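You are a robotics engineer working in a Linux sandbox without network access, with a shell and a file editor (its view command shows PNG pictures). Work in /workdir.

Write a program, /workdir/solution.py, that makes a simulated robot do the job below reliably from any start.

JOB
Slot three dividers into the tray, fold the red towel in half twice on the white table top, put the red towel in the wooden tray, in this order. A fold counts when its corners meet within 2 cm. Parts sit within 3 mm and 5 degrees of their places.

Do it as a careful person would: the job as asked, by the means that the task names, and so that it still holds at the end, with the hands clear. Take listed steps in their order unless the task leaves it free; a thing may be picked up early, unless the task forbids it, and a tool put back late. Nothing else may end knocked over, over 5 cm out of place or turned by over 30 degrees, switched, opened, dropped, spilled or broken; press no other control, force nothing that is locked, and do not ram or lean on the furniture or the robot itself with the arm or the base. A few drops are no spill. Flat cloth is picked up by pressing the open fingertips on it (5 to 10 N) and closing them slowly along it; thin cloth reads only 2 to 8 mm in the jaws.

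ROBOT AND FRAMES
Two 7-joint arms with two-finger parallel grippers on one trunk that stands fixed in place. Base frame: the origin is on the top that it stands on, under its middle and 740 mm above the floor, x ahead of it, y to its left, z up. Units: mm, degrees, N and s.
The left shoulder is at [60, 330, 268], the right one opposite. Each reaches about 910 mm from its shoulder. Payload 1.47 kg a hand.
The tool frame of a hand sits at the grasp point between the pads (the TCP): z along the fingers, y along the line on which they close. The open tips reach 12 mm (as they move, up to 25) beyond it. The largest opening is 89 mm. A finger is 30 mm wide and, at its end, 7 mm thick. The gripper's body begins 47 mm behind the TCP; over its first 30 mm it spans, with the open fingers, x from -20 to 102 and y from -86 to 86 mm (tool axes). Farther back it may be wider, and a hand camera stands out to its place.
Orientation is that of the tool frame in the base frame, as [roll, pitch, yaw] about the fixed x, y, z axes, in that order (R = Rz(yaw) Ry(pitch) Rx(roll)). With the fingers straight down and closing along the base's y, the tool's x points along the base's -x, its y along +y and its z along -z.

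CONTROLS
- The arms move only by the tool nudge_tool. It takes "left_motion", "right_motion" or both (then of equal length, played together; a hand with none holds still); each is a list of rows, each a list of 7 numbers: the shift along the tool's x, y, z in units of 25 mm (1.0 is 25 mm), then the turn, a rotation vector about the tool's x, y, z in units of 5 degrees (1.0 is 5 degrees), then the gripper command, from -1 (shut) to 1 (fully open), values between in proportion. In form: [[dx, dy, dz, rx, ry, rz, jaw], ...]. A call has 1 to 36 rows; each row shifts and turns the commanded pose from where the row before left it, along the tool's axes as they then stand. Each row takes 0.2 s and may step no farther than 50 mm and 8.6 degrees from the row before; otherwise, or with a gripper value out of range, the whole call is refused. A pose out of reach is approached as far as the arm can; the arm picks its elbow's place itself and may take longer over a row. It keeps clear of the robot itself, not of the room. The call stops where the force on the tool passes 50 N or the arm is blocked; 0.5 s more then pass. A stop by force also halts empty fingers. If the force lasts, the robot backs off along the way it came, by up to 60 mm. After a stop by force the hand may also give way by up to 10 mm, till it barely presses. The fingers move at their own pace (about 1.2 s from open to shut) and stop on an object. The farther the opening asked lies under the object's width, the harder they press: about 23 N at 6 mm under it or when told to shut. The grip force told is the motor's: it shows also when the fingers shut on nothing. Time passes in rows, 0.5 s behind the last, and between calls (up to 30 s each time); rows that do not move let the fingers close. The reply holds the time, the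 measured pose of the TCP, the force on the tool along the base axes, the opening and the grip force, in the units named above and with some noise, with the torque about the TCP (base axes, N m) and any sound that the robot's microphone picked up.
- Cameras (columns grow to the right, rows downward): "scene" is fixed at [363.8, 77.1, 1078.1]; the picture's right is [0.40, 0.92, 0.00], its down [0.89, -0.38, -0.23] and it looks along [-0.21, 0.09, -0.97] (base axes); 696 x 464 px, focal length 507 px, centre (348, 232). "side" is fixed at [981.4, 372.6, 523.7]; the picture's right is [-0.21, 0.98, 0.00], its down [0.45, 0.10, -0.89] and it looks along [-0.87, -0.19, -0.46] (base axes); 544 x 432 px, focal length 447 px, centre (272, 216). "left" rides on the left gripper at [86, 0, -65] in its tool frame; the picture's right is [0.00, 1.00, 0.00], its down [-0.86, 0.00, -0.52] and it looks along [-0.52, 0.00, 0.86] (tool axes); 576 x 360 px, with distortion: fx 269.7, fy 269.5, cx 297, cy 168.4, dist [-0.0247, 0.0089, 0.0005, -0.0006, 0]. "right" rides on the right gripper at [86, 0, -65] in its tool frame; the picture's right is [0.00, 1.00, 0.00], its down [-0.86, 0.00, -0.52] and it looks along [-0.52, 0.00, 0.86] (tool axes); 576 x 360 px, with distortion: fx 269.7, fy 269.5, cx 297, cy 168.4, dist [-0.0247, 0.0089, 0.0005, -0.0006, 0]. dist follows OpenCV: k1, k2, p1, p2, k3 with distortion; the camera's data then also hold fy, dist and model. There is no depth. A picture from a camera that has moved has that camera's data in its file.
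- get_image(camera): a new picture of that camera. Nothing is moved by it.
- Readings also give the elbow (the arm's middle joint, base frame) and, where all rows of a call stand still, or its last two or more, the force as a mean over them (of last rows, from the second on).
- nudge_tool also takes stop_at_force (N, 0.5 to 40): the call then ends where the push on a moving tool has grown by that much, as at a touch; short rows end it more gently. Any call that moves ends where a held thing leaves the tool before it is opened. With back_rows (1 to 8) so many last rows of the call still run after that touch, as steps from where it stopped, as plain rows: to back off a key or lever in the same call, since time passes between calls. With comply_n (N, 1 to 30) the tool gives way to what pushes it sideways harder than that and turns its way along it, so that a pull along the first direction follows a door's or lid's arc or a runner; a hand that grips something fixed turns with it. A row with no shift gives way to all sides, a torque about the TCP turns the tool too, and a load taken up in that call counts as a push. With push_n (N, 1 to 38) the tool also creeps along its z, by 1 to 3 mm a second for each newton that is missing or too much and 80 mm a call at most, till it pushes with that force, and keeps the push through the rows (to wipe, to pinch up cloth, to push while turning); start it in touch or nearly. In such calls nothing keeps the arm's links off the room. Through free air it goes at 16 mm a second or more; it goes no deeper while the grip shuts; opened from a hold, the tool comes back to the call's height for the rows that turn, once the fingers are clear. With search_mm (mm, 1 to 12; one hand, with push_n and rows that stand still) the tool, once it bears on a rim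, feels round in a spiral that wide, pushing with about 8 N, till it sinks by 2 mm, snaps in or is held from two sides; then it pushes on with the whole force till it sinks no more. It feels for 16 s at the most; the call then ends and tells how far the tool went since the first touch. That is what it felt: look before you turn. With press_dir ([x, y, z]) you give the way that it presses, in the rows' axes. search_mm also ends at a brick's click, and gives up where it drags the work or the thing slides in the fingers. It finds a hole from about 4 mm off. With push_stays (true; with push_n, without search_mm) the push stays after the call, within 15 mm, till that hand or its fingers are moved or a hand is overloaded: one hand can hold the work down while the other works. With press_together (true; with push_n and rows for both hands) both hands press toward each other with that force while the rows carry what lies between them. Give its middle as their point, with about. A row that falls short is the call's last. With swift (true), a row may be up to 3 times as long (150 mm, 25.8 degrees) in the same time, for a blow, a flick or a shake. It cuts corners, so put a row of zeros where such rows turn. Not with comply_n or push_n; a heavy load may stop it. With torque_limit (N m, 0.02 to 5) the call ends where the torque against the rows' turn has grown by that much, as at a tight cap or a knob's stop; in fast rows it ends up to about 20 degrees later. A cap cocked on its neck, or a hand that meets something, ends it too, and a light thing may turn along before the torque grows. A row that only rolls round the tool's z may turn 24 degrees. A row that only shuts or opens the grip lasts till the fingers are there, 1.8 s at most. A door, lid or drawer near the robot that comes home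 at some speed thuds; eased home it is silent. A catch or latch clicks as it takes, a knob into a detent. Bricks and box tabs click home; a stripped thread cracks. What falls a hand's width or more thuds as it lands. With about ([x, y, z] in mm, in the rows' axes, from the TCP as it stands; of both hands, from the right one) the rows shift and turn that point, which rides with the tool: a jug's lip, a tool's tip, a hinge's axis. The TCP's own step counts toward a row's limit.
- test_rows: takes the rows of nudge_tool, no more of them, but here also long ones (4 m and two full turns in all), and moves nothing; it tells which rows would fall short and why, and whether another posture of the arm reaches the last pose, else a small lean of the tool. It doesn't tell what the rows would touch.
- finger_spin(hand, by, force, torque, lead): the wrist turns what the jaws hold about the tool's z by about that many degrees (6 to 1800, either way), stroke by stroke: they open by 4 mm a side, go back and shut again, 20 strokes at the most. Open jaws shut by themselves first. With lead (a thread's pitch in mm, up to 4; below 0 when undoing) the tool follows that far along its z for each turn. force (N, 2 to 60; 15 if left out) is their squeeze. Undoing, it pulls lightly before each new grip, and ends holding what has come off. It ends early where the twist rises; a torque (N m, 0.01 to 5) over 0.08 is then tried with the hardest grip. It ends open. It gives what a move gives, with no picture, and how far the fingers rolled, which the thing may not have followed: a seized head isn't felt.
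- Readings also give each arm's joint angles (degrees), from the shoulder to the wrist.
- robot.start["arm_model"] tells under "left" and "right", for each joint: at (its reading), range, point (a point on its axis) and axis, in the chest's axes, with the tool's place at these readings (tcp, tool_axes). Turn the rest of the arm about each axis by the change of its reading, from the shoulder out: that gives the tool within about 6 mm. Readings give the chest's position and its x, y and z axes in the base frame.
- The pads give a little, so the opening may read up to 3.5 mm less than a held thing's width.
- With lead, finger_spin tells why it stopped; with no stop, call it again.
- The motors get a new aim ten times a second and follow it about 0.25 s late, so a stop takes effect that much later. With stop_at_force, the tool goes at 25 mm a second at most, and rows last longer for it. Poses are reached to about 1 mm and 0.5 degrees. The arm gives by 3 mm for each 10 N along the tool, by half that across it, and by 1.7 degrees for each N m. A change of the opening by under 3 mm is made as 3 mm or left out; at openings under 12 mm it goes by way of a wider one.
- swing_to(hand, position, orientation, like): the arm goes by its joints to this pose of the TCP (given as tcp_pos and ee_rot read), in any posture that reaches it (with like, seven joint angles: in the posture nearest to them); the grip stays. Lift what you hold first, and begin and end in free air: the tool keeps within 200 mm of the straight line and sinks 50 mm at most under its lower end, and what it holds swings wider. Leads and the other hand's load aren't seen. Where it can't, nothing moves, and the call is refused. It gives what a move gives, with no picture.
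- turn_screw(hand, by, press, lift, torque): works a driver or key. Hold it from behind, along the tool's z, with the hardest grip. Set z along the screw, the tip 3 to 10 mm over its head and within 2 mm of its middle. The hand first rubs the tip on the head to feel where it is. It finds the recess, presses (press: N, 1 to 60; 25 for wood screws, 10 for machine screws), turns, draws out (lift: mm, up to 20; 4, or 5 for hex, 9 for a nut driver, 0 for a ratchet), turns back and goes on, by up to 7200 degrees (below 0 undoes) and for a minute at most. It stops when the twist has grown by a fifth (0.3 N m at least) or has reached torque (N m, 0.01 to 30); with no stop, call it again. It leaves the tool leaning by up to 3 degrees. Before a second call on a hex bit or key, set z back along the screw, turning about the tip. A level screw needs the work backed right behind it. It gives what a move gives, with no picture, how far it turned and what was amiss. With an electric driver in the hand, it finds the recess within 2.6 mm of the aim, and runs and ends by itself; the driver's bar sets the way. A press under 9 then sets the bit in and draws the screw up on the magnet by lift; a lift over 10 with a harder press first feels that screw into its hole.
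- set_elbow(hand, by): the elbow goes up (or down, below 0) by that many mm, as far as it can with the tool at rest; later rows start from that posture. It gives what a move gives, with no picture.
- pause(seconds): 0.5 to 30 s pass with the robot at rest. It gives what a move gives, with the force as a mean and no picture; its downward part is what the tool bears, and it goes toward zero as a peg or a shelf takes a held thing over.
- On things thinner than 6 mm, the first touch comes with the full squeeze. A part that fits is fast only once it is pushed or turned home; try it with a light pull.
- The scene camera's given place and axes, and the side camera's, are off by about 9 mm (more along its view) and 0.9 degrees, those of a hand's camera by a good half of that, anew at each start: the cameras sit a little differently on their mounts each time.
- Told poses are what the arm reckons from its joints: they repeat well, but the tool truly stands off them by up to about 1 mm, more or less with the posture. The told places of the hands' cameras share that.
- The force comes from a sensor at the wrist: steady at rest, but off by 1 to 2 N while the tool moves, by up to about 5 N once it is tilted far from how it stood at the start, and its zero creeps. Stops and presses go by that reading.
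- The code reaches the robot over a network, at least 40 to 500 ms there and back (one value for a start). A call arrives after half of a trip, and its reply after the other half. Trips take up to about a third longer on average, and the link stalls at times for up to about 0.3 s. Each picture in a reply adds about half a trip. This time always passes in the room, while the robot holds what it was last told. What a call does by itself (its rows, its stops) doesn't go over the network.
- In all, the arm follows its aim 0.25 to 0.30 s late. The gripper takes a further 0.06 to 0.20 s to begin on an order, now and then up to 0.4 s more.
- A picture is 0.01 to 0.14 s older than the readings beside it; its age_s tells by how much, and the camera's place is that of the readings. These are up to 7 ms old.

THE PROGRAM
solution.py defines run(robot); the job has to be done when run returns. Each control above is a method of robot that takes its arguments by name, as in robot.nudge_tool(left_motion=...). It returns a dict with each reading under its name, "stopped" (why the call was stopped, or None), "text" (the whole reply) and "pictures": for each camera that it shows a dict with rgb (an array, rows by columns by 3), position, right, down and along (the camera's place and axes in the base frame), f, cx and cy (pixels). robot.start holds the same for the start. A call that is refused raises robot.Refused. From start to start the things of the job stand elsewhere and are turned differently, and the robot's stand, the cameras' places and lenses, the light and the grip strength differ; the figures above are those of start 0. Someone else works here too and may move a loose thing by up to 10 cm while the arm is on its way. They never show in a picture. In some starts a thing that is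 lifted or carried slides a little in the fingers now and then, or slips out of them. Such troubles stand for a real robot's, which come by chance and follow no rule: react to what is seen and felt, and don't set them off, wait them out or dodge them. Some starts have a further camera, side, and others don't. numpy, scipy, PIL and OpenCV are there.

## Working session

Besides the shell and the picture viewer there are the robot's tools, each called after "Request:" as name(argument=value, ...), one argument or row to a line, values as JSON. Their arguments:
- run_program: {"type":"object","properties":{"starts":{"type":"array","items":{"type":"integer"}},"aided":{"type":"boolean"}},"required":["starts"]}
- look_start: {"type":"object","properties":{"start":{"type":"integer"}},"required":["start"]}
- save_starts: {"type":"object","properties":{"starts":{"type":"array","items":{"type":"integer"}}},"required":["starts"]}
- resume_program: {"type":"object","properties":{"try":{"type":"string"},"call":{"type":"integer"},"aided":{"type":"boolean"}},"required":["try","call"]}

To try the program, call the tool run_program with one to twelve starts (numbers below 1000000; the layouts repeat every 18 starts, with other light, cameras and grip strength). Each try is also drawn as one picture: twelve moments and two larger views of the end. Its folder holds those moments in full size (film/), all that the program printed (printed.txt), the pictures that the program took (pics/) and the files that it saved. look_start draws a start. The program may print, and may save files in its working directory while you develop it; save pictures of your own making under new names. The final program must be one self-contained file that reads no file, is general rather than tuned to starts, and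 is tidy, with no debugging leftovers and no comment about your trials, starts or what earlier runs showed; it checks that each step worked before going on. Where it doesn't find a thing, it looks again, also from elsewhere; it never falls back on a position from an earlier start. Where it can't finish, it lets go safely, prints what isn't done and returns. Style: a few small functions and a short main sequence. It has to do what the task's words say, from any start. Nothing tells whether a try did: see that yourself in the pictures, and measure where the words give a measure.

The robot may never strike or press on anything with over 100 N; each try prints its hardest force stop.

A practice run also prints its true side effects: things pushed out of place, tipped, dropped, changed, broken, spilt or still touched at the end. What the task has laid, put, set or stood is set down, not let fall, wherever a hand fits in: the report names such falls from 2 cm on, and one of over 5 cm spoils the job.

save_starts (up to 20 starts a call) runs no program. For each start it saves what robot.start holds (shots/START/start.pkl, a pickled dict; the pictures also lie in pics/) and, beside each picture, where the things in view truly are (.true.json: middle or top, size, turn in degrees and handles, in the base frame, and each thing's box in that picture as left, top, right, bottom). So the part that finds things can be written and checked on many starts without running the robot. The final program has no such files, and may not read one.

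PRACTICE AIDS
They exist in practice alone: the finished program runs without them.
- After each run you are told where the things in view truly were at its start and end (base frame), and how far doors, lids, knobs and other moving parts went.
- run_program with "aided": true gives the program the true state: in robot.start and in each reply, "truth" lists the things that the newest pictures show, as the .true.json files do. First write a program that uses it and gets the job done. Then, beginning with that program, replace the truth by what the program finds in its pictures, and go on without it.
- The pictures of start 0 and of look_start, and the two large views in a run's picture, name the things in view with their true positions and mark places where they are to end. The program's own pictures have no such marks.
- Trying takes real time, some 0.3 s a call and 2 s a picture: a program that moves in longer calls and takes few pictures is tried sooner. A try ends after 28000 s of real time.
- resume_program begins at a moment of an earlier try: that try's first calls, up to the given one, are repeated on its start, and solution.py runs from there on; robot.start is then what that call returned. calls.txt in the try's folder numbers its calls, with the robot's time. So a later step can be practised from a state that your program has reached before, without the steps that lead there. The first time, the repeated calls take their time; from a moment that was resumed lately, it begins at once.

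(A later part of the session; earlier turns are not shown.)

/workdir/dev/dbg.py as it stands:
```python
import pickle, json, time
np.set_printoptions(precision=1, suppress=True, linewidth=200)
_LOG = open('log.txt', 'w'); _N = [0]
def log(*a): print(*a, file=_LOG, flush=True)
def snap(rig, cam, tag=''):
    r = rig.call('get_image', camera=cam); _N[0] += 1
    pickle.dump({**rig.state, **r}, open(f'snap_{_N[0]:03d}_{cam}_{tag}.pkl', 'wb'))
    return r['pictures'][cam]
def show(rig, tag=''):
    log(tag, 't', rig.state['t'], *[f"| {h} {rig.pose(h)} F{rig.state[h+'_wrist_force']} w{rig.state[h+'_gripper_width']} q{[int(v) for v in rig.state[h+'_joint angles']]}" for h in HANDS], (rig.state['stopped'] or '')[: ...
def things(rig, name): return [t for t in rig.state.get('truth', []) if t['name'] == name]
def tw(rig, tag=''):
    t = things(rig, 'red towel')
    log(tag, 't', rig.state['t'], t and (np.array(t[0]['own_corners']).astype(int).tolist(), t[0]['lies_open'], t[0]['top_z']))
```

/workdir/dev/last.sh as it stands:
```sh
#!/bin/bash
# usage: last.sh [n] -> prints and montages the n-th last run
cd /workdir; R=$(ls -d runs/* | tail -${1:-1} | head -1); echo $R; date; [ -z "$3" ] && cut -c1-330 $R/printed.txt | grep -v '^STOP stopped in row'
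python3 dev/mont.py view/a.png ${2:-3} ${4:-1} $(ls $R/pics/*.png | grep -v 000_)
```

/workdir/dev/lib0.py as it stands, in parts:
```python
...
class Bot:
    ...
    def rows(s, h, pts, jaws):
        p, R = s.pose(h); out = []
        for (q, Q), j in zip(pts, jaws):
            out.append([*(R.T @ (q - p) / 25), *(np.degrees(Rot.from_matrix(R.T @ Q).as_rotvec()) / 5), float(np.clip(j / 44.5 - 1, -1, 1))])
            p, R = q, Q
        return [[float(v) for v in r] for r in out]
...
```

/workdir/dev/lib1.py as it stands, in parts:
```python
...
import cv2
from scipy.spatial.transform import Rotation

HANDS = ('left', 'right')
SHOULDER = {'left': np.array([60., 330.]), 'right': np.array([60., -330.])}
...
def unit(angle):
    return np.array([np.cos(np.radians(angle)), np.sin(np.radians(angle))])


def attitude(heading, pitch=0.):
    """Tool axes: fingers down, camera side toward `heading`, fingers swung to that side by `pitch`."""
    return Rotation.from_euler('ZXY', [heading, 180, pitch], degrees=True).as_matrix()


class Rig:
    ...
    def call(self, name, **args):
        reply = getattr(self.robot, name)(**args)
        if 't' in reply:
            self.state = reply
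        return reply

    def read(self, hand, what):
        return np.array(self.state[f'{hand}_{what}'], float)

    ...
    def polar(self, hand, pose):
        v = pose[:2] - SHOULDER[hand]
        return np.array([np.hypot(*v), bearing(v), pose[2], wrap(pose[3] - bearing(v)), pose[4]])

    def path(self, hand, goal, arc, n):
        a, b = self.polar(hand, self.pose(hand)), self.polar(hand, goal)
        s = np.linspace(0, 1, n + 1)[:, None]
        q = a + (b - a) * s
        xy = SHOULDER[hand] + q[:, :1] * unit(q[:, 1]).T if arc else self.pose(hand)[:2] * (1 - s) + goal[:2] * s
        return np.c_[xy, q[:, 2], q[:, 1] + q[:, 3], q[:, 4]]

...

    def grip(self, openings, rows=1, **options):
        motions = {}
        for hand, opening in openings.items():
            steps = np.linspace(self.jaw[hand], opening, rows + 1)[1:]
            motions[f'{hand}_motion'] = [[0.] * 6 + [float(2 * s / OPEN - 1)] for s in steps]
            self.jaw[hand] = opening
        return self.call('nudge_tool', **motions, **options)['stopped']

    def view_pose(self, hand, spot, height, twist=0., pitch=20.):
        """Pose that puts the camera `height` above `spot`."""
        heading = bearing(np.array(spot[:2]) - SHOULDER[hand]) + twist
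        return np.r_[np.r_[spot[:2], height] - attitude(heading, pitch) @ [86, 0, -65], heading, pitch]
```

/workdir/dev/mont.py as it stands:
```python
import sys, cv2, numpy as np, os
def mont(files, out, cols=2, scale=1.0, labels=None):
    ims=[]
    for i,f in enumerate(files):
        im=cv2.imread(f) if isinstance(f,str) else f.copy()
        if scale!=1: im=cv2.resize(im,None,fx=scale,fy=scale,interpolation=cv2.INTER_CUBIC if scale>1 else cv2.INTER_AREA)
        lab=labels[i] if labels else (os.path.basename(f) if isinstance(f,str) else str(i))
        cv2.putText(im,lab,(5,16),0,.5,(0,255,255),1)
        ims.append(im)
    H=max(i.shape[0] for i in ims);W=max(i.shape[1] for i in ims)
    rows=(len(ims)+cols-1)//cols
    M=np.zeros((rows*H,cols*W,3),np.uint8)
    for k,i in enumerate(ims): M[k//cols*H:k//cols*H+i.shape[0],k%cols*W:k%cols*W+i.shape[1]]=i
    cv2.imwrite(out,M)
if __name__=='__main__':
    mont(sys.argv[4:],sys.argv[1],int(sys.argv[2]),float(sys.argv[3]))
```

View /workdir/view/a.png

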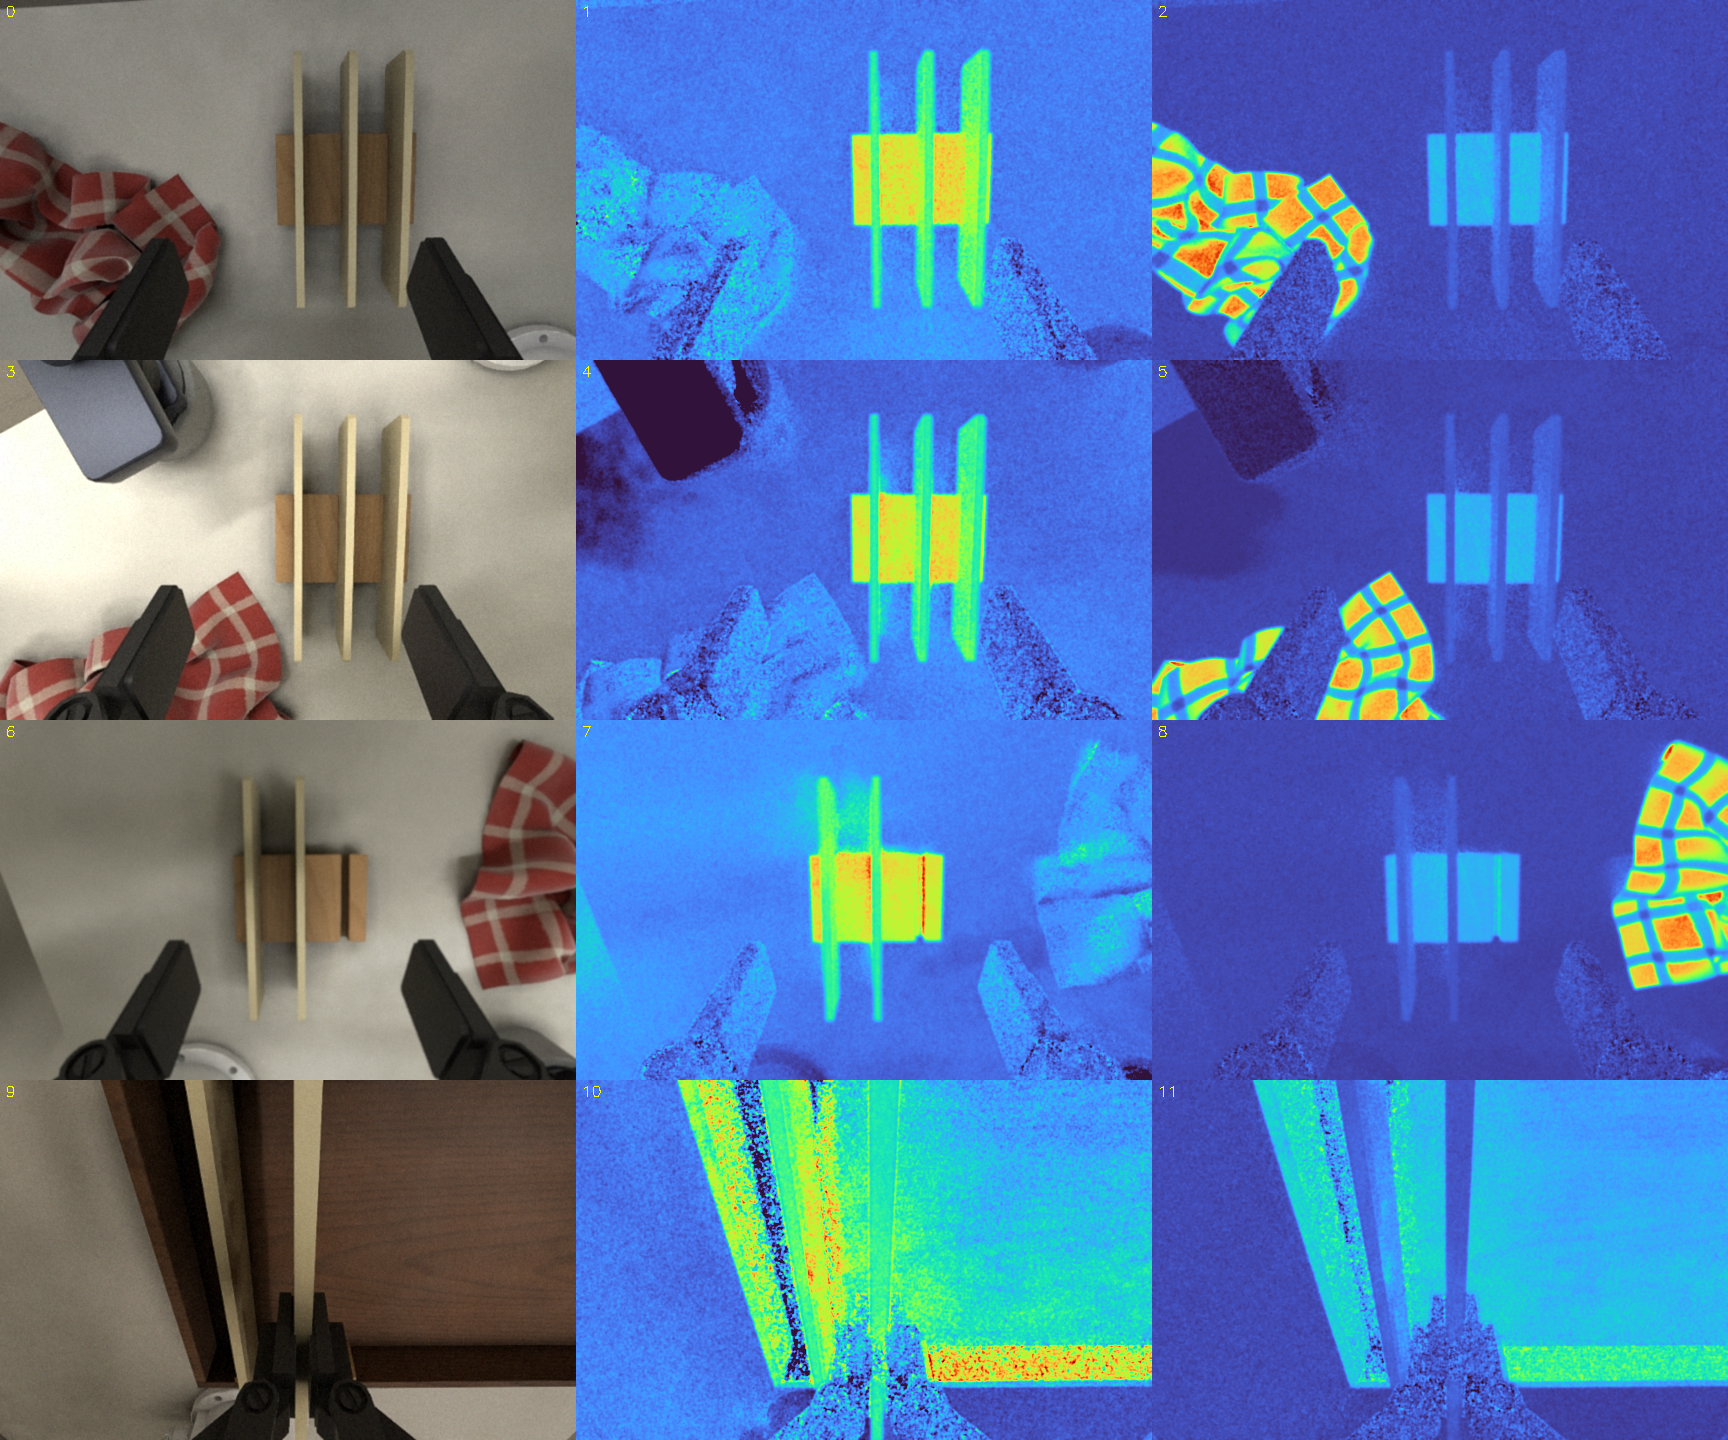

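```bash
cd /workdir/dev; python3 - <<'EOF'
s=open('lib1.py').read()
s=s.replace("from scipy.spatial.transform import Rotation\n","from scipy.optimize import least_squares\nfrom scipy.spatial.transform import Rotation\n")
s=s.replace("    def grip(self,",'''    def posture(self, hand, pose):
        """Joint angles for a pose, with the elbow in the upright plane through the shoulder."""
        model = self.robot.start['arm_model'][hand]
        points, axes = np.array(model['point']), np.array(model['axis'])
        target = pose[:3] - self.robot.start['chest position']

        def miss(free):
            turns = Rotation.from_rotvec(axes * (np.insert(free, 2, 0) - model['at'])[:, None], degrees=True).as_matrix()
            p, R = np.array(model['tcp']), np.array(model['tool_axes']).T
            for point, turn in zip(points[::-1], turns[::-1]):
                p, R = point + turn @ (p - point), turn @ R
            return np.r_[p - target, 100 * (R - attitude(*pose[3:])).ravel()]

        sign = -axes[0, 2]
        _, azimuth, _, twist, _ = self.polar(hand, pose)
        return np.insert(least_squares(miss, [-sign * azimuth, -10, 130, 0, 60, sign * twist]).x, 2, 0)

    def swing(self, hand, goal):
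        goal = np.array(goal, float)
        sweep = abs(self.polar(hand, goal)[1] - self.polar(hand, self.pose(hand))[1])
        for pose in self.path(hand, goal, True, int(sweep // 70) + 1)[1:]:
            angles = Rotation.from_matrix(attitude(*pose[3:])).as_euler('xyz', degrees=True)
            stopped = self.call('swing_to', hand=hand, position=pose[:3].tolist(), orientation=angles.tolist(),
                                like=self.posture(hand, pose).tolist())['stopped']
            if stopped:
                return stopped

    def grip(self,''')
open('lib1.py','w').write(s)
EOF
cat > e7.py <<'EOF'
def run(robot):
    g = Rig(robot)
    D = things(g, 'tray divider'); near, far = 'right', 'left'
    for h in HANDS:
        g.swing(h, g.view_pose(h, SHOULDER[h] + [340, 0], 520, 0, 10)); show(g)
    log(g.state['text'])
    g.grip({near: 26, far: 26})
    g.swing(near, [300, -100, 140, 23, 0]); show(g)
    g.swing(near, [150, 50, 140, 23, 0]); show(g)
    def test(p, h):
        P, R = g.read(near, 'tcp_pos'), g.axes(near); rows = []
        for q in ([*p[:2], 140], [*p[:2], 50]):
            Q = attitude(h); q = np.array(q)
            rows.append(np.r_[R.T @ (q - P) / 25, Rotation.from_matrix(R.T @ Q).as_rotvec(degrees=True) / 5, -.45].tolist()); P, R = q, Q
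        return robot.test_rows(right_motion=rows)['text'][:160]
    for az, r, z in ((0, 330, 440), (30, 300, 480), (60, 230, 520), (90, 200, 530), (-25, 260, 520)):
        g.swing(far, [*(SHOULDER[far] + r * unit(az)), z, az, 0]); show(g); snap(g, 'scene')
        for h in (23, 203):
            log(h, test(D[0]['centre'], h)); log(h, test(D[1]['centre'], h))
    g.swing(near, [300, -550, 140, -90, 0]); show(g)
EOF
cat lib1.py dbg.py e7.py > ../solution.py
```

```text
(no output)
```

Request:
run_program(
  starts=[14],
  aided=true,
)

```text
start 14: the program ran to its end; ended at 34 s after 38 calls; force stops 0; side effects: none; picture: runs/008_start14/film.png
truly, at the start (base frame, mm): tray divider middle [76.0, 220.0, 30.0], turned 23.0 degrees; tray divider middle [92.0, 183.0, 30.0], turned 23.0 degrees; tray divider middle [107.0, 146.0, 30.0], turned 23.0 degrees; red towel middle [225.0, -77.0, 20.0], its own corners [[122.0, -147.0, 1.0], [220.0, -180.0, 4.0], [356.0, -34.0, 1.0], [181.0, 56.0, 1.0]], 29% lying open; white table top top [300.0, -200.0, 0.0], turned -90.0 degrees; wooden tray top [126.0, -550.0, 6.0], turned -90.0 degrees; wooden tray middle [178.0, -550.0, 20.0], turned -90.0 degrees
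truly, at the end (base frame, mm): tray divider middle [76.0, 220.0, 30.0], turned 23.0 degrees; tray divider middle [92.0, 183.0, 30.0], turned 23.0 degrees; tray divider middle [107.0, 146.0, 30.0], turned 23.0 degrees; red towel middle [225.0, -77.0, 20.0], its own corners [[122.0, -147.0, 1.0], [220.0, -180.0, 4.0], [356.0, -34.0, 1.0], [181.0, 56.0, 1.0]], 29% lying open; white table top top [300.0, -200.0, 0.0], turned -90.0 degrees; wooden tray top [126.0, -550.0, 6.0], turned -90.0 degrees; wooden tray middle [178.0, -550.0, 20.0], turned -90.0 degrees
```

```bash
cd /workdir; R=$(ls -d runs/* | tail -1); cut -c1-250 $R/log.txt | grep -v "^left_\|^right_"; cat $R/calls.txt | head -8; dev/last.sh 1 3 q .8
```

```text
 t 3.5 | left [326.4 330.3 441.1   0.1  10.1] F[-0.3, -0.1, -0.2] w88.9 q[0, -44, 0, 120, 0, 93, 0] | right [ 314.1 -412.4  265.9  180.     0.1] F[-0.2, 0.0, -0.2] w88.9 q[-56, -49, 28, 145, 21, 81, 139] 
 t 7.1 | left [326.6 330.1 441.2  -0.1  10. ] F[-0.2, -0.1, 0.0] w88.9 q[0, -44, 0, 120, 0, 93, 0] | right [ 326.8 -330.5  441.3    0.1   10. ] F[-0.2, -0.1, -0.2] w88.9 q[0, -44, 0, 120, 0, 93, 0] 
t: 7.1
chest position: [0.0, 0.1, 268.1]
chest axes: [[1.0, 0.0, 0.0], [0.0, 1.0, 0.0], [0.0, 0.0, 1.0]]
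 t 10.8 | left [326.5 330.3 441.2  -0.1  10. ] F[0.0, -0.1, -0.1] w26.4 q[0, -44, 0, 120, 0, 93, 0] | right [ 299.7 -100.5  140.    22.8   -0. ] F[0.1, -0.2, 0.1] w25.5 q[42, -19, 1, 152, 0, 47, 20] 
 t 13.1 | left [326.6 330.  441.2  -0.1  10. ] F[-0.1, 0.2, -0.1] w26.4 q[0, -44, 0, 120, 0, 93, 0] | right [150.6  49.6 139.8  23.1   0.2] F[0.0, -0.2, -0.1] w25.5 q[73, -7, 2, 141, 0, 46, 53] 
 t 14.3 | left [390.4 329.5 440.1  -0.1  -0.2] F[-0.1, 0.5, 0.3] w26.4 q[0, -24, 0, 105, 0, 99, 0] | right [150.6  49.7 139.9  23.1   0.2] F[0.1, 0.2, -0.1] w25.5 q[73, -7, 2, 141, 0, 46, 53] 
23 right hand would fall short: row 1, 2 (row 1: the arm would meet the other arm; short by 73.0 mm and 0.0 degrees; no clear posture reaches the last pose from he
23 right hand would fall short: row 1, 2 (row 1: the arm would meet the other arm; short by 33.0 mm and 0.0 degrees; no clear posture reaches the last pose from he
203 right hand would fall short: row 1, 2 (row 1: the arm would meet the other arm; short by 109.0 mm and 105.0 degrees; no clear posture reaches the last pose from
203 right hand would fall short: row 1, 2 (row 1: the arm would meet the other arm; short by 78.0 mm and 97.0 degrees; no clear posture reaches the last pose from h
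 t 17.4 | left [320.2 479.6 479.9  30.    0.1] F[-0.2, 0.6, -0.4] w26.4 q[-30, -26, 0, 99, 0, 106, 0] | right [150.5  49.7 139.8  23.1   0.2] F[0.2, 0.0, -0.2] w25.5 q[73, -7, 2, 141, 0, 46, 53] 
23 right hand would fall short: row 1, 2 (row 1: the arm would meet the other arm; short by 89.0 mm and 0.0 degrees; no clear posture reaches the last pose from he
23 right hand would fall short: row 1, 2 (row 1: the arm would meet the other arm; short by 49.0 mm and 0.0 degrees; no clear posture reaches the last pose from he
203 right hand would fall short: row 1, 2 (row 1: the arm would meet the other arm; short by 120.0 mm and 115.0 degrees; no clear posture reaches the last pose from
203 right hand would fall short: row 1, 2 (row 1: the arm would meet the other arm; short by 80.0 mm and 99.0 degrees; no clear posture reaches the last pose from h
 t 19.7 | left [175.3 528.6 520.   60.3   0. ] F[-0.3, -0.1, -0.4] w26.4 q[-60, -33, 0, 96, 0, 117, 0] | right [150.3  49.7 139.9  23.1   0.2] F[0.0, 0.3, -0.4] w25.5 q[73, -7, 2, 141, 0, 46, 53] 
23 right hand would fall short: row 1, 2 (row 1: the arm would meet the other arm; short by 89.0 mm and 0.0 degrees; no clear posture reaches the last pose from he
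23 right hand would fall short: row 1, 2 (row 1: the arm would meet the other arm; short by 49.0 mm and 0.0 degrees; no clear posture reaches the last pose from he
203 right hand would fall short: row 1, 2 (row 1: the arm would meet the other arm; short by 83.0 mm and 81.0 degrees; no clear posture reaches the last pose from h
203 right hand would fall short: row 1, 2 (row 1: the arm would meet the other arm; short by 43.0 mm and 53.0 degrees; no clear posture reaches the last pose from h
 t 22.1 | left [ 60.3 530.1 529.8  90.2  -0.2] F[-0.2, -0.2, -0.2] w26.4 q[-90, -36, 0, 95, 0, 120, 0] | right [150.4  49.7 139.9  23.1   0.2] F[0.3, 0.1, 0.0] w25.5 q[73, -7, 2, 141, 0, 46, 53] 
23 right hand would fall short: row 1, 2 (row 1: the arm would meet the other arm; short by 87.0 mm and 0.0 degrees; no clear posture reaches the last pose from he
23 right hand would fall short: row 1, 2 (row 1: the arm would meet the other arm; short by 47.0 mm and 0.0 degrees; no clear posture reaches the last pose from he
203 right hand would fall short: row 1, 2 (row 1: the arm would meet the other arm; short by 86.0 mm and 83.0 degrees; no clear posture reaches the last pose from h
203 right hand would fall short: row 1, 2 (row 1: the arm would meet the other arm; short by 45.0 mm and 56.0 degrees; no clear posture reaches the last pose from h
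 t 27.8 | left [295.4 219.3 520.  -25.1  -0.3] F[-0.5, 0.4, -0.1] w26.4 q[24, -28, 0, 92, 0, 115, 0] | right [150.5  49.7 139.9  23.1   0.2] F[0.0, 0.1, 0.1] w25.5 q[73, -7, 2, 141, 0, 46, 53] 
23 right hand would fall short: row 1, 2 (row 1: the arm would meet the other arm; short by 45.0 mm and 0.0 degrees; no clear posture reaches the last pose from he
23 right hand would fall short: row 1, 2 (row 1: the arm would meet the other arm; short by 5.0 mm and 0.0 degrees; another posture of the arm reaches the last pos
203 right hand would fall short: row 1, 2 (row 1: the arm would meet the other arm; short by 91.0 mm and 88.0 degrees; no clear posture reaches the last pose from h
203 right hand would fall short: row 1 (row 1: the arm would meet the other arm; short by 6.0 mm and 7.0 degrees; another posture of the arm reaches the last pose)
 t 33.5 | left [295.4 219.7 520.  -25.   -0.3] F[-0.5, 0.4, -0.1] w26.4 q[23, -28, 0, 92, 0, 115, 0] | right [ 299.9 -549.5  140.   269.8   -0.3] F[0.4, -0.2, -0.1] w25.5 q[-42, -20, 0, 153, 0, 47, 47] 
1 3.5 s swing_to
2 7.1 s swing_to
3 9.0 s nudge_tool
4 10.8 s swing_to
5 13.1 s swing_to
6 14.3 s swing_to
7 14.5 s get_image
8 14.7 s test_rows
runs/008_start14
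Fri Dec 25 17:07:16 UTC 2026
```

View /workdir/view/a.png

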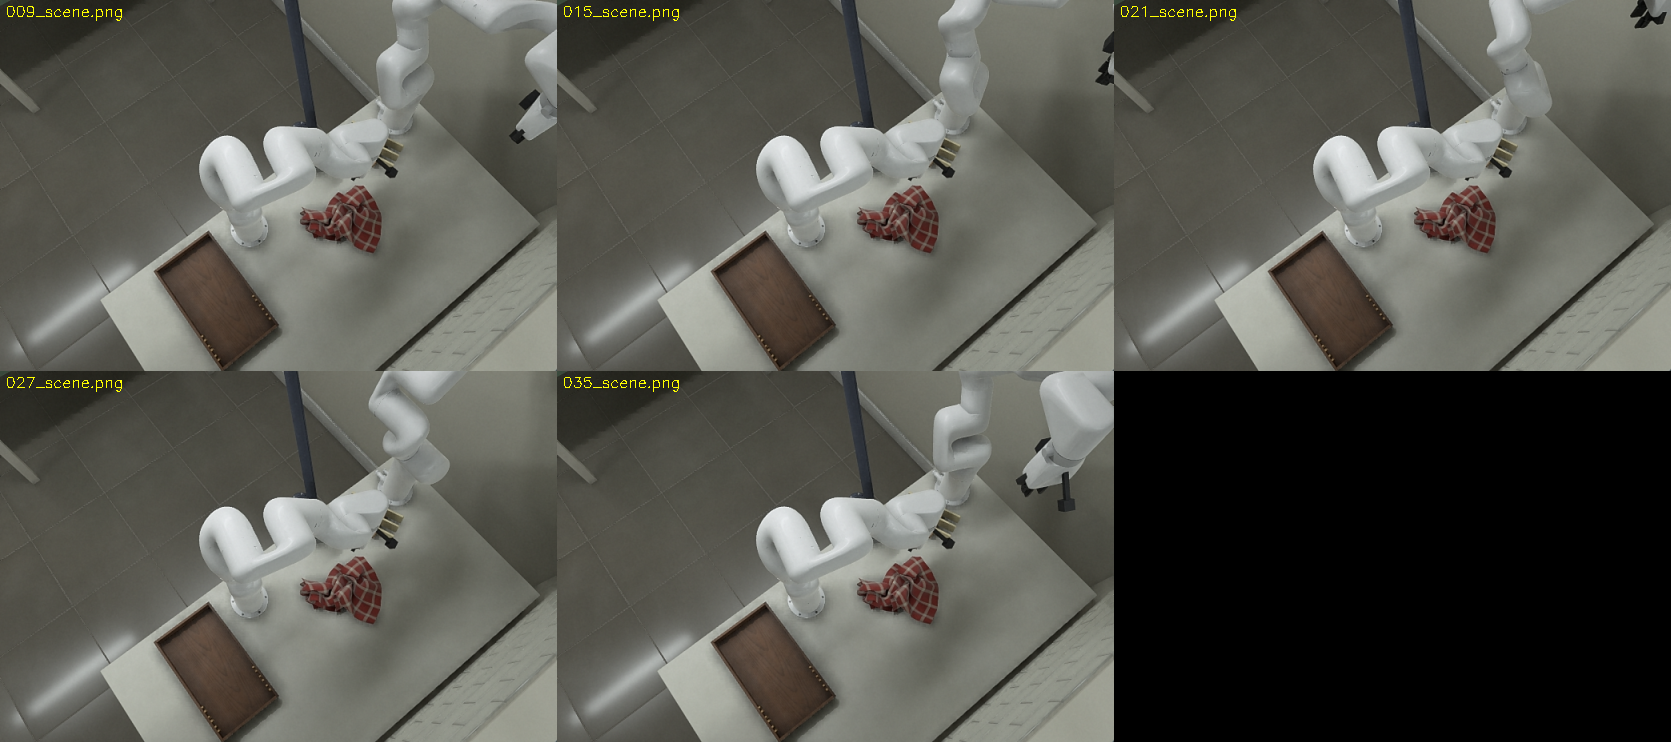

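```bash
cd /workdir/dev; cat > e7.py <<'EOF'
def run(robot):
    g = Rig(robot)
    D = things(g, 'tray divider'); near, far = 'right', 'left'
    for h in HANDS:
        g.swing(h, g.view_pose(h, SHOULDER[h] + [340, 0], 520, 0, 10))
    g.grip({near: 26, far: 26})
    g.swing(near, [150, 50, 90, 23, 0]); show(g)
    def test(p, h, z):
        P, R = g.read(near, 'tcp_pos'), g.axes(near); rows = []
        for q in ([150, 50, z], [*p[:2], z]):
            Q = attitude(h); q = np.array(q)
            rows.append(np.r_[R.T @ (q - P) / 25, Rotation.from_matrix(R.T @ Q).as_rotvec(degrees=True) / 5, -.45].tolist()); P, R = q, Q
        return robot.test_rows(right_motion=rows)['text'][28:130]
    for az, r, z, j1 in ((10, 470, 440, 45), (10, 470, 440, 80), (10, 470, 440, 130), (-45, 260, 540, 45)):
        pose = np.array([*(SHOULDER[far] + r * unit(az)), z, az, 0]); q = g.posture(far, pose); log(q)
        q[2] = q[0] - j1; q[0] = j1
        try: g.call('swing_to', hand=far, position=pose[:3].tolist(), orientation=Rotation.from_matrix(attitude(*pose[3:])).as_euler('xyz', degrees=True).tolist(), like=q.tolist())
        except robot.Refused as e: log(e)
        show(g)
        for z in (50, 85, 140):
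            log(z, test(D[0]['centre'], 23, z))
EOF
cat lib1.py dbg.py e7.py > ../solution.py
```

```text
(no output)
```

Request:
run_program(
  starts=[14],
  aided=true,
)

```text
start 14: the program ran to its end; ended at 23 s after 21 calls; force stops 0; side effects: none; picture: runs/009_start14/film.png
truly, at the start (base frame, mm): tray divider middle [76.0, 220.0, 30.0], turned 23.0 degrees; tray divider middle [92.0, 183.0, 30.0], turned 23.0 degrees; tray divider middle [107.0, 146.0, 30.0], turned 23.0 degrees; red towel middle [225.0, -77.0, 20.0], its own corners [[122.0, -147.0, 1.0], [220.0, -180.0, 4.0], [356.0, -34.0, 1.0], [181.0, 56.0, 1.0]], 29% lying open; white table top top [300.0, -200.0, 0.0], turned -90.0 degrees; wooden tray top [126.0, -550.0, 6.0], turned -90.0 degrees; wooden tray middle [178.0, -550.0, 20.0], turned -90.0 degrees
truly, at the end (base frame, mm): tray divider middle [76.0, 220.0, 30.0], turned 23.0 degrees; tray divider middle [92.0, 183.0, 30.0], turned 23.0 degrees; tray divider middle [107.0, 146.0, 30.0], turned 23.0 degrees; red towel middle [225.0, -77.0, 20.0], its own corners [[122.0, -147.0, 1.0], [220.0, -180.0, 4.0], [356.0, -34.0, 1.0], [181.0, 56.0, 1.0]], 29% lying open; white table top top [300.0, -200.0, 0.0], turned -90.0 degrees; wooden tray top [126.0, -550.0, 6.0], turned -90.0 degrees; slotted block middle [92.0, 183.0, 11.0], turned 23.0 degrees
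```

```bash
cd /workdir; R=$(ls -d runs/* | tail -1); cut -c1-130 $R/log.txt
```

```text
 t 12.2 | left [326.5 330.3 441.2  -0.1  10. ] F[-0.2, -0.1, -0.4] w26.4 q[0, -44, 0, 120, 0, 93, 0] | right [150.   50.2  90.   2
[-10.    2.9   0.   78.3   0.   98.8   0. ]
 t 14.1 | left [523.  412.6 440.1  10.   -0. ] F[-0.1, 0.9, -0.5] w26.4 q[32, 4, -45, 78, 2, 98, -2] | right [150.1  50.1  90.   2
50  row 2 (row 2: the arm would meet the other arm; short by 25.0 mm and 0.0 degrees; no clear posture re
85  row 2 (row 2: the arm would meet the other arm; short by 41.0 mm and 0.0 degrees; no clear posture re
140  row 2 (row 2: the arm would meet the other arm; short by 41.0 mm and 0.0 degrees; no clear posture re
[-10.    2.9   0.   78.3   0.   98.8   0. ]
 t 16.2 | left [522.8 412.2 439.9   9.9  -0.1] F[-0.6, 0.2, -0.2] w26.4 q[60, 13, -83, 77, 13, 100, -10] | right [150.   50.2  90.
50  row 2 (row 2: the arm would meet the robot's body; short by 17.0 mm and 0.0 degrees; no clear posture
85  row 2 (row 2: the arm would meet the other arm; short by 26.0 mm and 0.0 degrees; no clear posture re
140  row 2 (row 2: the arm would meet the other arm; short by 28.0 mm and 0.0 degrees; no clear posture re
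[-10.    2.9   0.   78.3   0.   98.8   0. ]
 t 18.7 | left [523.2 411.1 439.7   9.9  -0. ] F[-0.2, 0.3, -0.2] w26.4 q[120, -4, -126, 78, -4, 98, 2] | right [150.1  50.2  90.1
50  row 2 (row 2: the arm would meet the robot's body; short by 17.0 mm and 0.0 degrees; no clear posture
85  row 2 (row 2: the arm would meet the other arm; short by 19.0 mm and 0.0 degrees; no clear posture re
140  row 2 (row 2: the arm would meet the other arm; short by 22.0 mm and 0.0 degrees; no clear posture re
[ 45.  -25.7   0.   87.1   0.  118.6   0. ]
 t 22.6 | left [243.2 146.4 540.5 -45.1   0.2] F[0.1, 0.6, -0.4] w26.4 q[45, -25, 0, 87, 0, 118, 0] | right [150.   50.2  90.   22
50  row 2 (row 2: the arm would meet the robot's body; short by 17.0 mm and 0.0 degrees; no clear posture
85  row 2 (row 2: the arm would meet the other arm; short by 26.0 mm and 0.0 degrees; no clear posture re
140  row 2 (row 2: the arm would meet the other arm; short by 20.0 mm and 0.0 degrees; no clear posture re
```

```bash
cd /workdir; ls; ls dev; cat dev/lib1.py; cat dev/dbg.py; cat dev/geo.py; cat dev/mont.py; cat dev/last.sh
```

```text
dev
pics
runs
shots
solution.py
start0
view
dbg.py
e1.py
e2.py
e3.py
e4.py
e5.py
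e6.py
e7.py
geo.py
l7.py
last.sh
lib0.py
lib1.py
mont.py
import numpy as np
import cv2
from scipy.optimize import least_squares
from scipy.spatial.transform import Rotation

HANDS = ('left', 'right')
SHOULDER = {'left': np.array([60., 330.]), 'right': np.array([60., -330.])}
OPEN = 89.


def wrap(angle, period=360.):
    return (angle + period / 2) % period - period / 2


def bearing(v):
    return np.degrees(np.arctan2(v[1], v[0]))


def unit(angle):
    return np.array([np.cos(np.radians(angle)), np.sin(np.radians(angle))])


def attitude(heading, pitch=0.):
    """Tool axes: fingers down, camera side toward `heading`, fingers swung to that side by `pitch`."""
    return Rotation.from_euler('ZXY', [heading, 180, pitch], degrees=True).as_matrix()


class Rig:
    def __init__(self, robot):
        self.robot, self.state = robot, robot.start
        self.jaw = {hand: OPEN for hand in HANDS}

    def call(self, name, **args):
        reply = getattr(self.robot, name)(**args)
        if 't' in reply:
            self.state = reply
        return reply

    def read(self, hand, what):
        return np.array(self.state[f'{hand}_{what}'], float)

    def axes(self, hand):
        return Rotation.from_euler('xyz', self.read(hand, 'ee_rot'), degrees=True).as_matrix()

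    def pose(self, hand):
        """[x, y, z, heading, pitch]"""
        R = self.axes(hand)
        heading = bearing(R[:, 1]) + 90
        return np.r_[self.read(hand, 'tcp_pos'), heading, np.degrees(np.arctan2(R[:2, 2] @ unit(heading), -R[2, 2]))]

    def polar(self, hand, pose):
        v = pose[:2] - SHOULDER[hand]
        return np.array([np.hypot(*v), bearing(v), pose[2], wrap(pose[3] - bearing(v)), pose[4]])

    def path(self, hand, goal, arc, n):
        a, b = self.polar(hand, self.pose(hand)), self.polar(hand, goal)
        s = np.linspace(0, 1, n + 1)[:, None]
        q = a + (b - a) * s
        xy = SHOULDER[hand] + q[:, :1] * unit(q[:, 1]).T if arc else self.pose(hand)[:2] * (1 - s) + goal[:2] * s
        return np.c_[xy, q[:, 2], q[:, 1] + q[:, 3], q[:, 4]]

    def follow(self, paths, jaws=None, **options):
        rows = {}
        for hand, path in paths.items():
            p, R = self.read(hand, 'tcp_pos'), self.axes(hand)
            rows[hand] = []
            for i, pose in enumerate(path):
                Q = attitude(*pose[3:])
                turn = Rotation.from_matrix(R.T @ Q).as_rotvec(degrees=True)
                jaw = self.jaw[hand] if jaws is None else jaws[hand][i]
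                rows[hand].append(np.r_[R.T @ (pose[:3] - p) / 25, turn / 5, 2 * jaw / OPEN - 1].tolist())
                p, R = pose[:3], Q
        for i in range(0, len(path), 36):
            reply = self.call('nudge_tool', **{f'{hand}_motion': r[i:i + 36] for hand, r in rows.items()}, **options)
            if reply['stopped']:
                break
        return reply['stopped']

    def move(self, goals, step=45., arc=False, **options):
        goals = {hand: np.array(goal, float) for hand, goal in goals.items()}
        n = 1
        for hand, goal in goals.items():
            d = np.diff(self.path(hand, goal, arc, 20), axis=0)
            n = max(n, 20 * np.linalg.norm(d[:, :3], axis=1).max() / step, 20 * np.linalg.norm(d[:, 3:], axis=1).max() / 7.5)
        return self.follow({hand: self.path(hand, goal, arc, int(np.ceil(n)))[1:] for hand, goal in goals.items()}, **options)

    def posture(self, hand, pose):
        """Joint angles for a pose, with the elbow in the upright plane through the shoulder."""
        model = self.robot.start['arm_model'][hand]
        points, axes = np.array(model['point']), np.array(model['axis'])
        target = pose[:3] - self.robot.start['chest position']

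        def miss(free):
            turns = Rotation.from_rotvec(axes * (np.insert(free, 2, 0) - model['at'])[:, None], degrees=True).as_matrix()
            p, R = np.array(model['tcp']), np.array(model['tool_axes']).T
            for point, turn in zip(points[::-1], turns[::-1]):
                p, R = point + turn @ (p - point), turn @ R
            return np.r_[p - target, 100 * (R - attitude(*pose[3:])).ravel()]

        sign = -axes[0, 2]
        _, azimuth, _, twist, _ = self.polar(hand, pose)
        return np.insert(least_squares(miss, [-sign * azimuth, -10, 130, 0, 60, sign * twist]).x, 2, 0)

    def swing(self, hand, goal):
        goal = np.array(goal, float)
        sweep = abs(self.polar(hand, goal)[1] - self.polar(hand, self.pose(hand))[1])
        for pose in self.path(hand, goal, True, int(sweep // 70) + 1)[1:]:
            angles = Rotation.from_matrix(attitude(*pose[3:])).as_euler('xyz', degrees=True)
            stopped = self.call('swing_to', hand=hand, position=pose[:3].tolist(), orientation=angles.tolist(),
                                like=self.posture(hand, pose).tolist())['stopped']
            if stopped:
                return stopped

    def grip(self, openings, rows=1, **options):
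        motions = {}
        for hand, opening in openings.items():
            steps = np.linspace(self.jaw[hand], opening, rows + 1)[1:]
            motions[f'{hand}_motion'] = [[0.] * 6 + [float(2 * s / OPEN - 1)] for s in steps]
            self.jaw[hand] = opening
        return self.call('nudge_tool', **motions, **options)['stopped']

    def view_pose(self, hand, spot, height, twist=0., pitch=20.):
        """Pose that puts the camera `height` above `spot`."""
        heading = bearing(np.array(spot[:2]) - SHOULDER[hand]) + twist
        return np.r_[np.r_[spot[:2], height] - attitude(heading, pitch) @ [86, 0, -65], heading, pitch]
import pickle, json, time
np.set_printoptions(precision=1, suppress=True, linewidth=200)
_LOG = open('log.txt', 'w'); _N = [0]
def log(*a): print(*a, file=_LOG, flush=True)
def snap(rig, cam, tag=''):
    r = rig.call('get_image', camera=cam); _N[0] += 1
    pickle.dump({**rig.state, **r}, open(f'snap_{_N[0]:03d}_{cam}_{tag}.pkl', 'wb'))
    return r['pictures'][cam]
def show(rig, tag=''):
    log(tag, 't', rig.state['t'], *[f"| {h} {rig.pose(h)} F{rig.state[h+'_wrist_force']} w{rig.state[h+'_gripper_width']} q{[int(v) for v in rig.state[h+'_joint angles']]}" for h in HANDS], (rig.state['stopped'] or '')[:90])
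def things(rig, name): return [t for t in rig.state.get('truth', []) if t['name'] == name]
def tw(rig, tag=''):
    t = things(rig, 'red towel')
    log(tag, 't', rig.state['t'], t and (np.array(t[0]['own_corners']).astype(int).tolist(), t[0]['lies_open'], t[0]['top_z']))
import numpy as np, cv2, pickle, json, glob
np.set_printoptions(precision=1, suppress=True, linewidth=160)
def K(p): return np.array([[p['f'],0,p['cx']],[0,p.get('fy',p['f']),p['cy']],[0,0,1.]])
def RT(p): return np.array([p['right'],p['down'],p['along']],float), np.array(p['position'],float)
def proj(p,X):
    R,c=RT(p); X=np.asarray(X,float); Y=(X-c)@R.T
    x=Y[...,0]/Y[...,2]; y=Y[...,1]/Y[...,2]
    k1,k2,p1,p2,k3=p.get('dist',np.zeros(5)); r2=np.minimum(x*x+y*y,4); g=1+r2*(k1+r2*(k2+r2*k3))
    xd=x*g+2*p1*x*y+p2*(r2+2*x*x); yd=y*g+p1*(r2+2*y*y)+2*p2*x*y
    return np.stack([p['f']*xd+p['cx'],p.get('fy',p['f'])*yd+p['cy']],-1)
def ray(p,uv):
    R,c=RT(p); uv=np.asarray(uv,float).reshape(-1,1,2)
    n=cv2.undistortPoints(uv,K(p),np.array(p.get('dist',np.zeros(5)),float)).reshape(-1,2)
    return np.c_[n,np.ones(len(n))]@R
def hit(p,uv,z):
    d=ray(p,uv); c=RT(p)[1]; return c+d*((z-c[2])/d[:,2])[:,None]
def ortho(p,x0,x1,y0,y1,z,res=1.):
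    xs=np.arange(x0,x1,res); ys=np.arange(y0,y1,res)
    X=np.stack(np.broadcast_arrays(xs[:,None],ys[None,:],np.array(float(z))),-1)
    uv=proj(p,X).astype(np.float32)
    return cv2.remap(np.ascontiguousarray(p['rgb'][:,:,::-1]),uv[...,0],uv[...,1],cv2.INTER_LINEAR)
def loadpic(path):
    p=json.load(open(path[:-4]+'.json')); p['rgb']=cv2.imread(path)[:,:,::-1].copy(); return p
import sys, cv2, numpy as np, os
def mont(files, out, cols=2, scale=1.0, labels=None):
    ims=[]
    for i,f in enumerate(files):
        im=cv2.imread(f) if isinstance(f,str) else f.copy()
        if scale!=1: im=cv2.resize(im,None,fx=scale,fy=scale,interpolation=cv2.INTER_CUBIC if scale>1 else cv2.INTER_AREA)
        lab=labels[i] if labels else (os.path.basename(f) if isinstance(f,str) else str(i))
        cv2.putText(im,lab,(5,16),0,.5,(0,255,255),1)
        ims.append(im)
    H=max(i.shape[0] for i in ims);W=max(i.shape[1] for i in ims)
    rows=(len(ims)+cols-1)//cols
    M=np.zeros((rows*H,cols*W,3),np.uint8)
    for k,i in enumerate(ims): M[k//cols*H:k//cols*H+i.shape[0],k%cols*W:k%cols*W+i.shape[1]]=i
    cv2.imwrite(out,M)
if __name__=='__main__':
    mont(sys.argv[4:],sys.argv[1],int(sys.argv[2]),float(sys.argv[3]))
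#!/bin/bash
# usage: last.sh [n] -> prints and montages the n-th last run
cd /workdir; R=$(ls -d runs/* | tail -${1:-1} | head -1); echo $R; date; [ -z "$3" ] && cut -c1-330 $R/printed.txt | grep -v '^STOP stopped in row'
python3 dev/mont.py view/a.png ${2:-3} ${4:-1} $(ls $R/pics/*.png | grep -v 000_)
```

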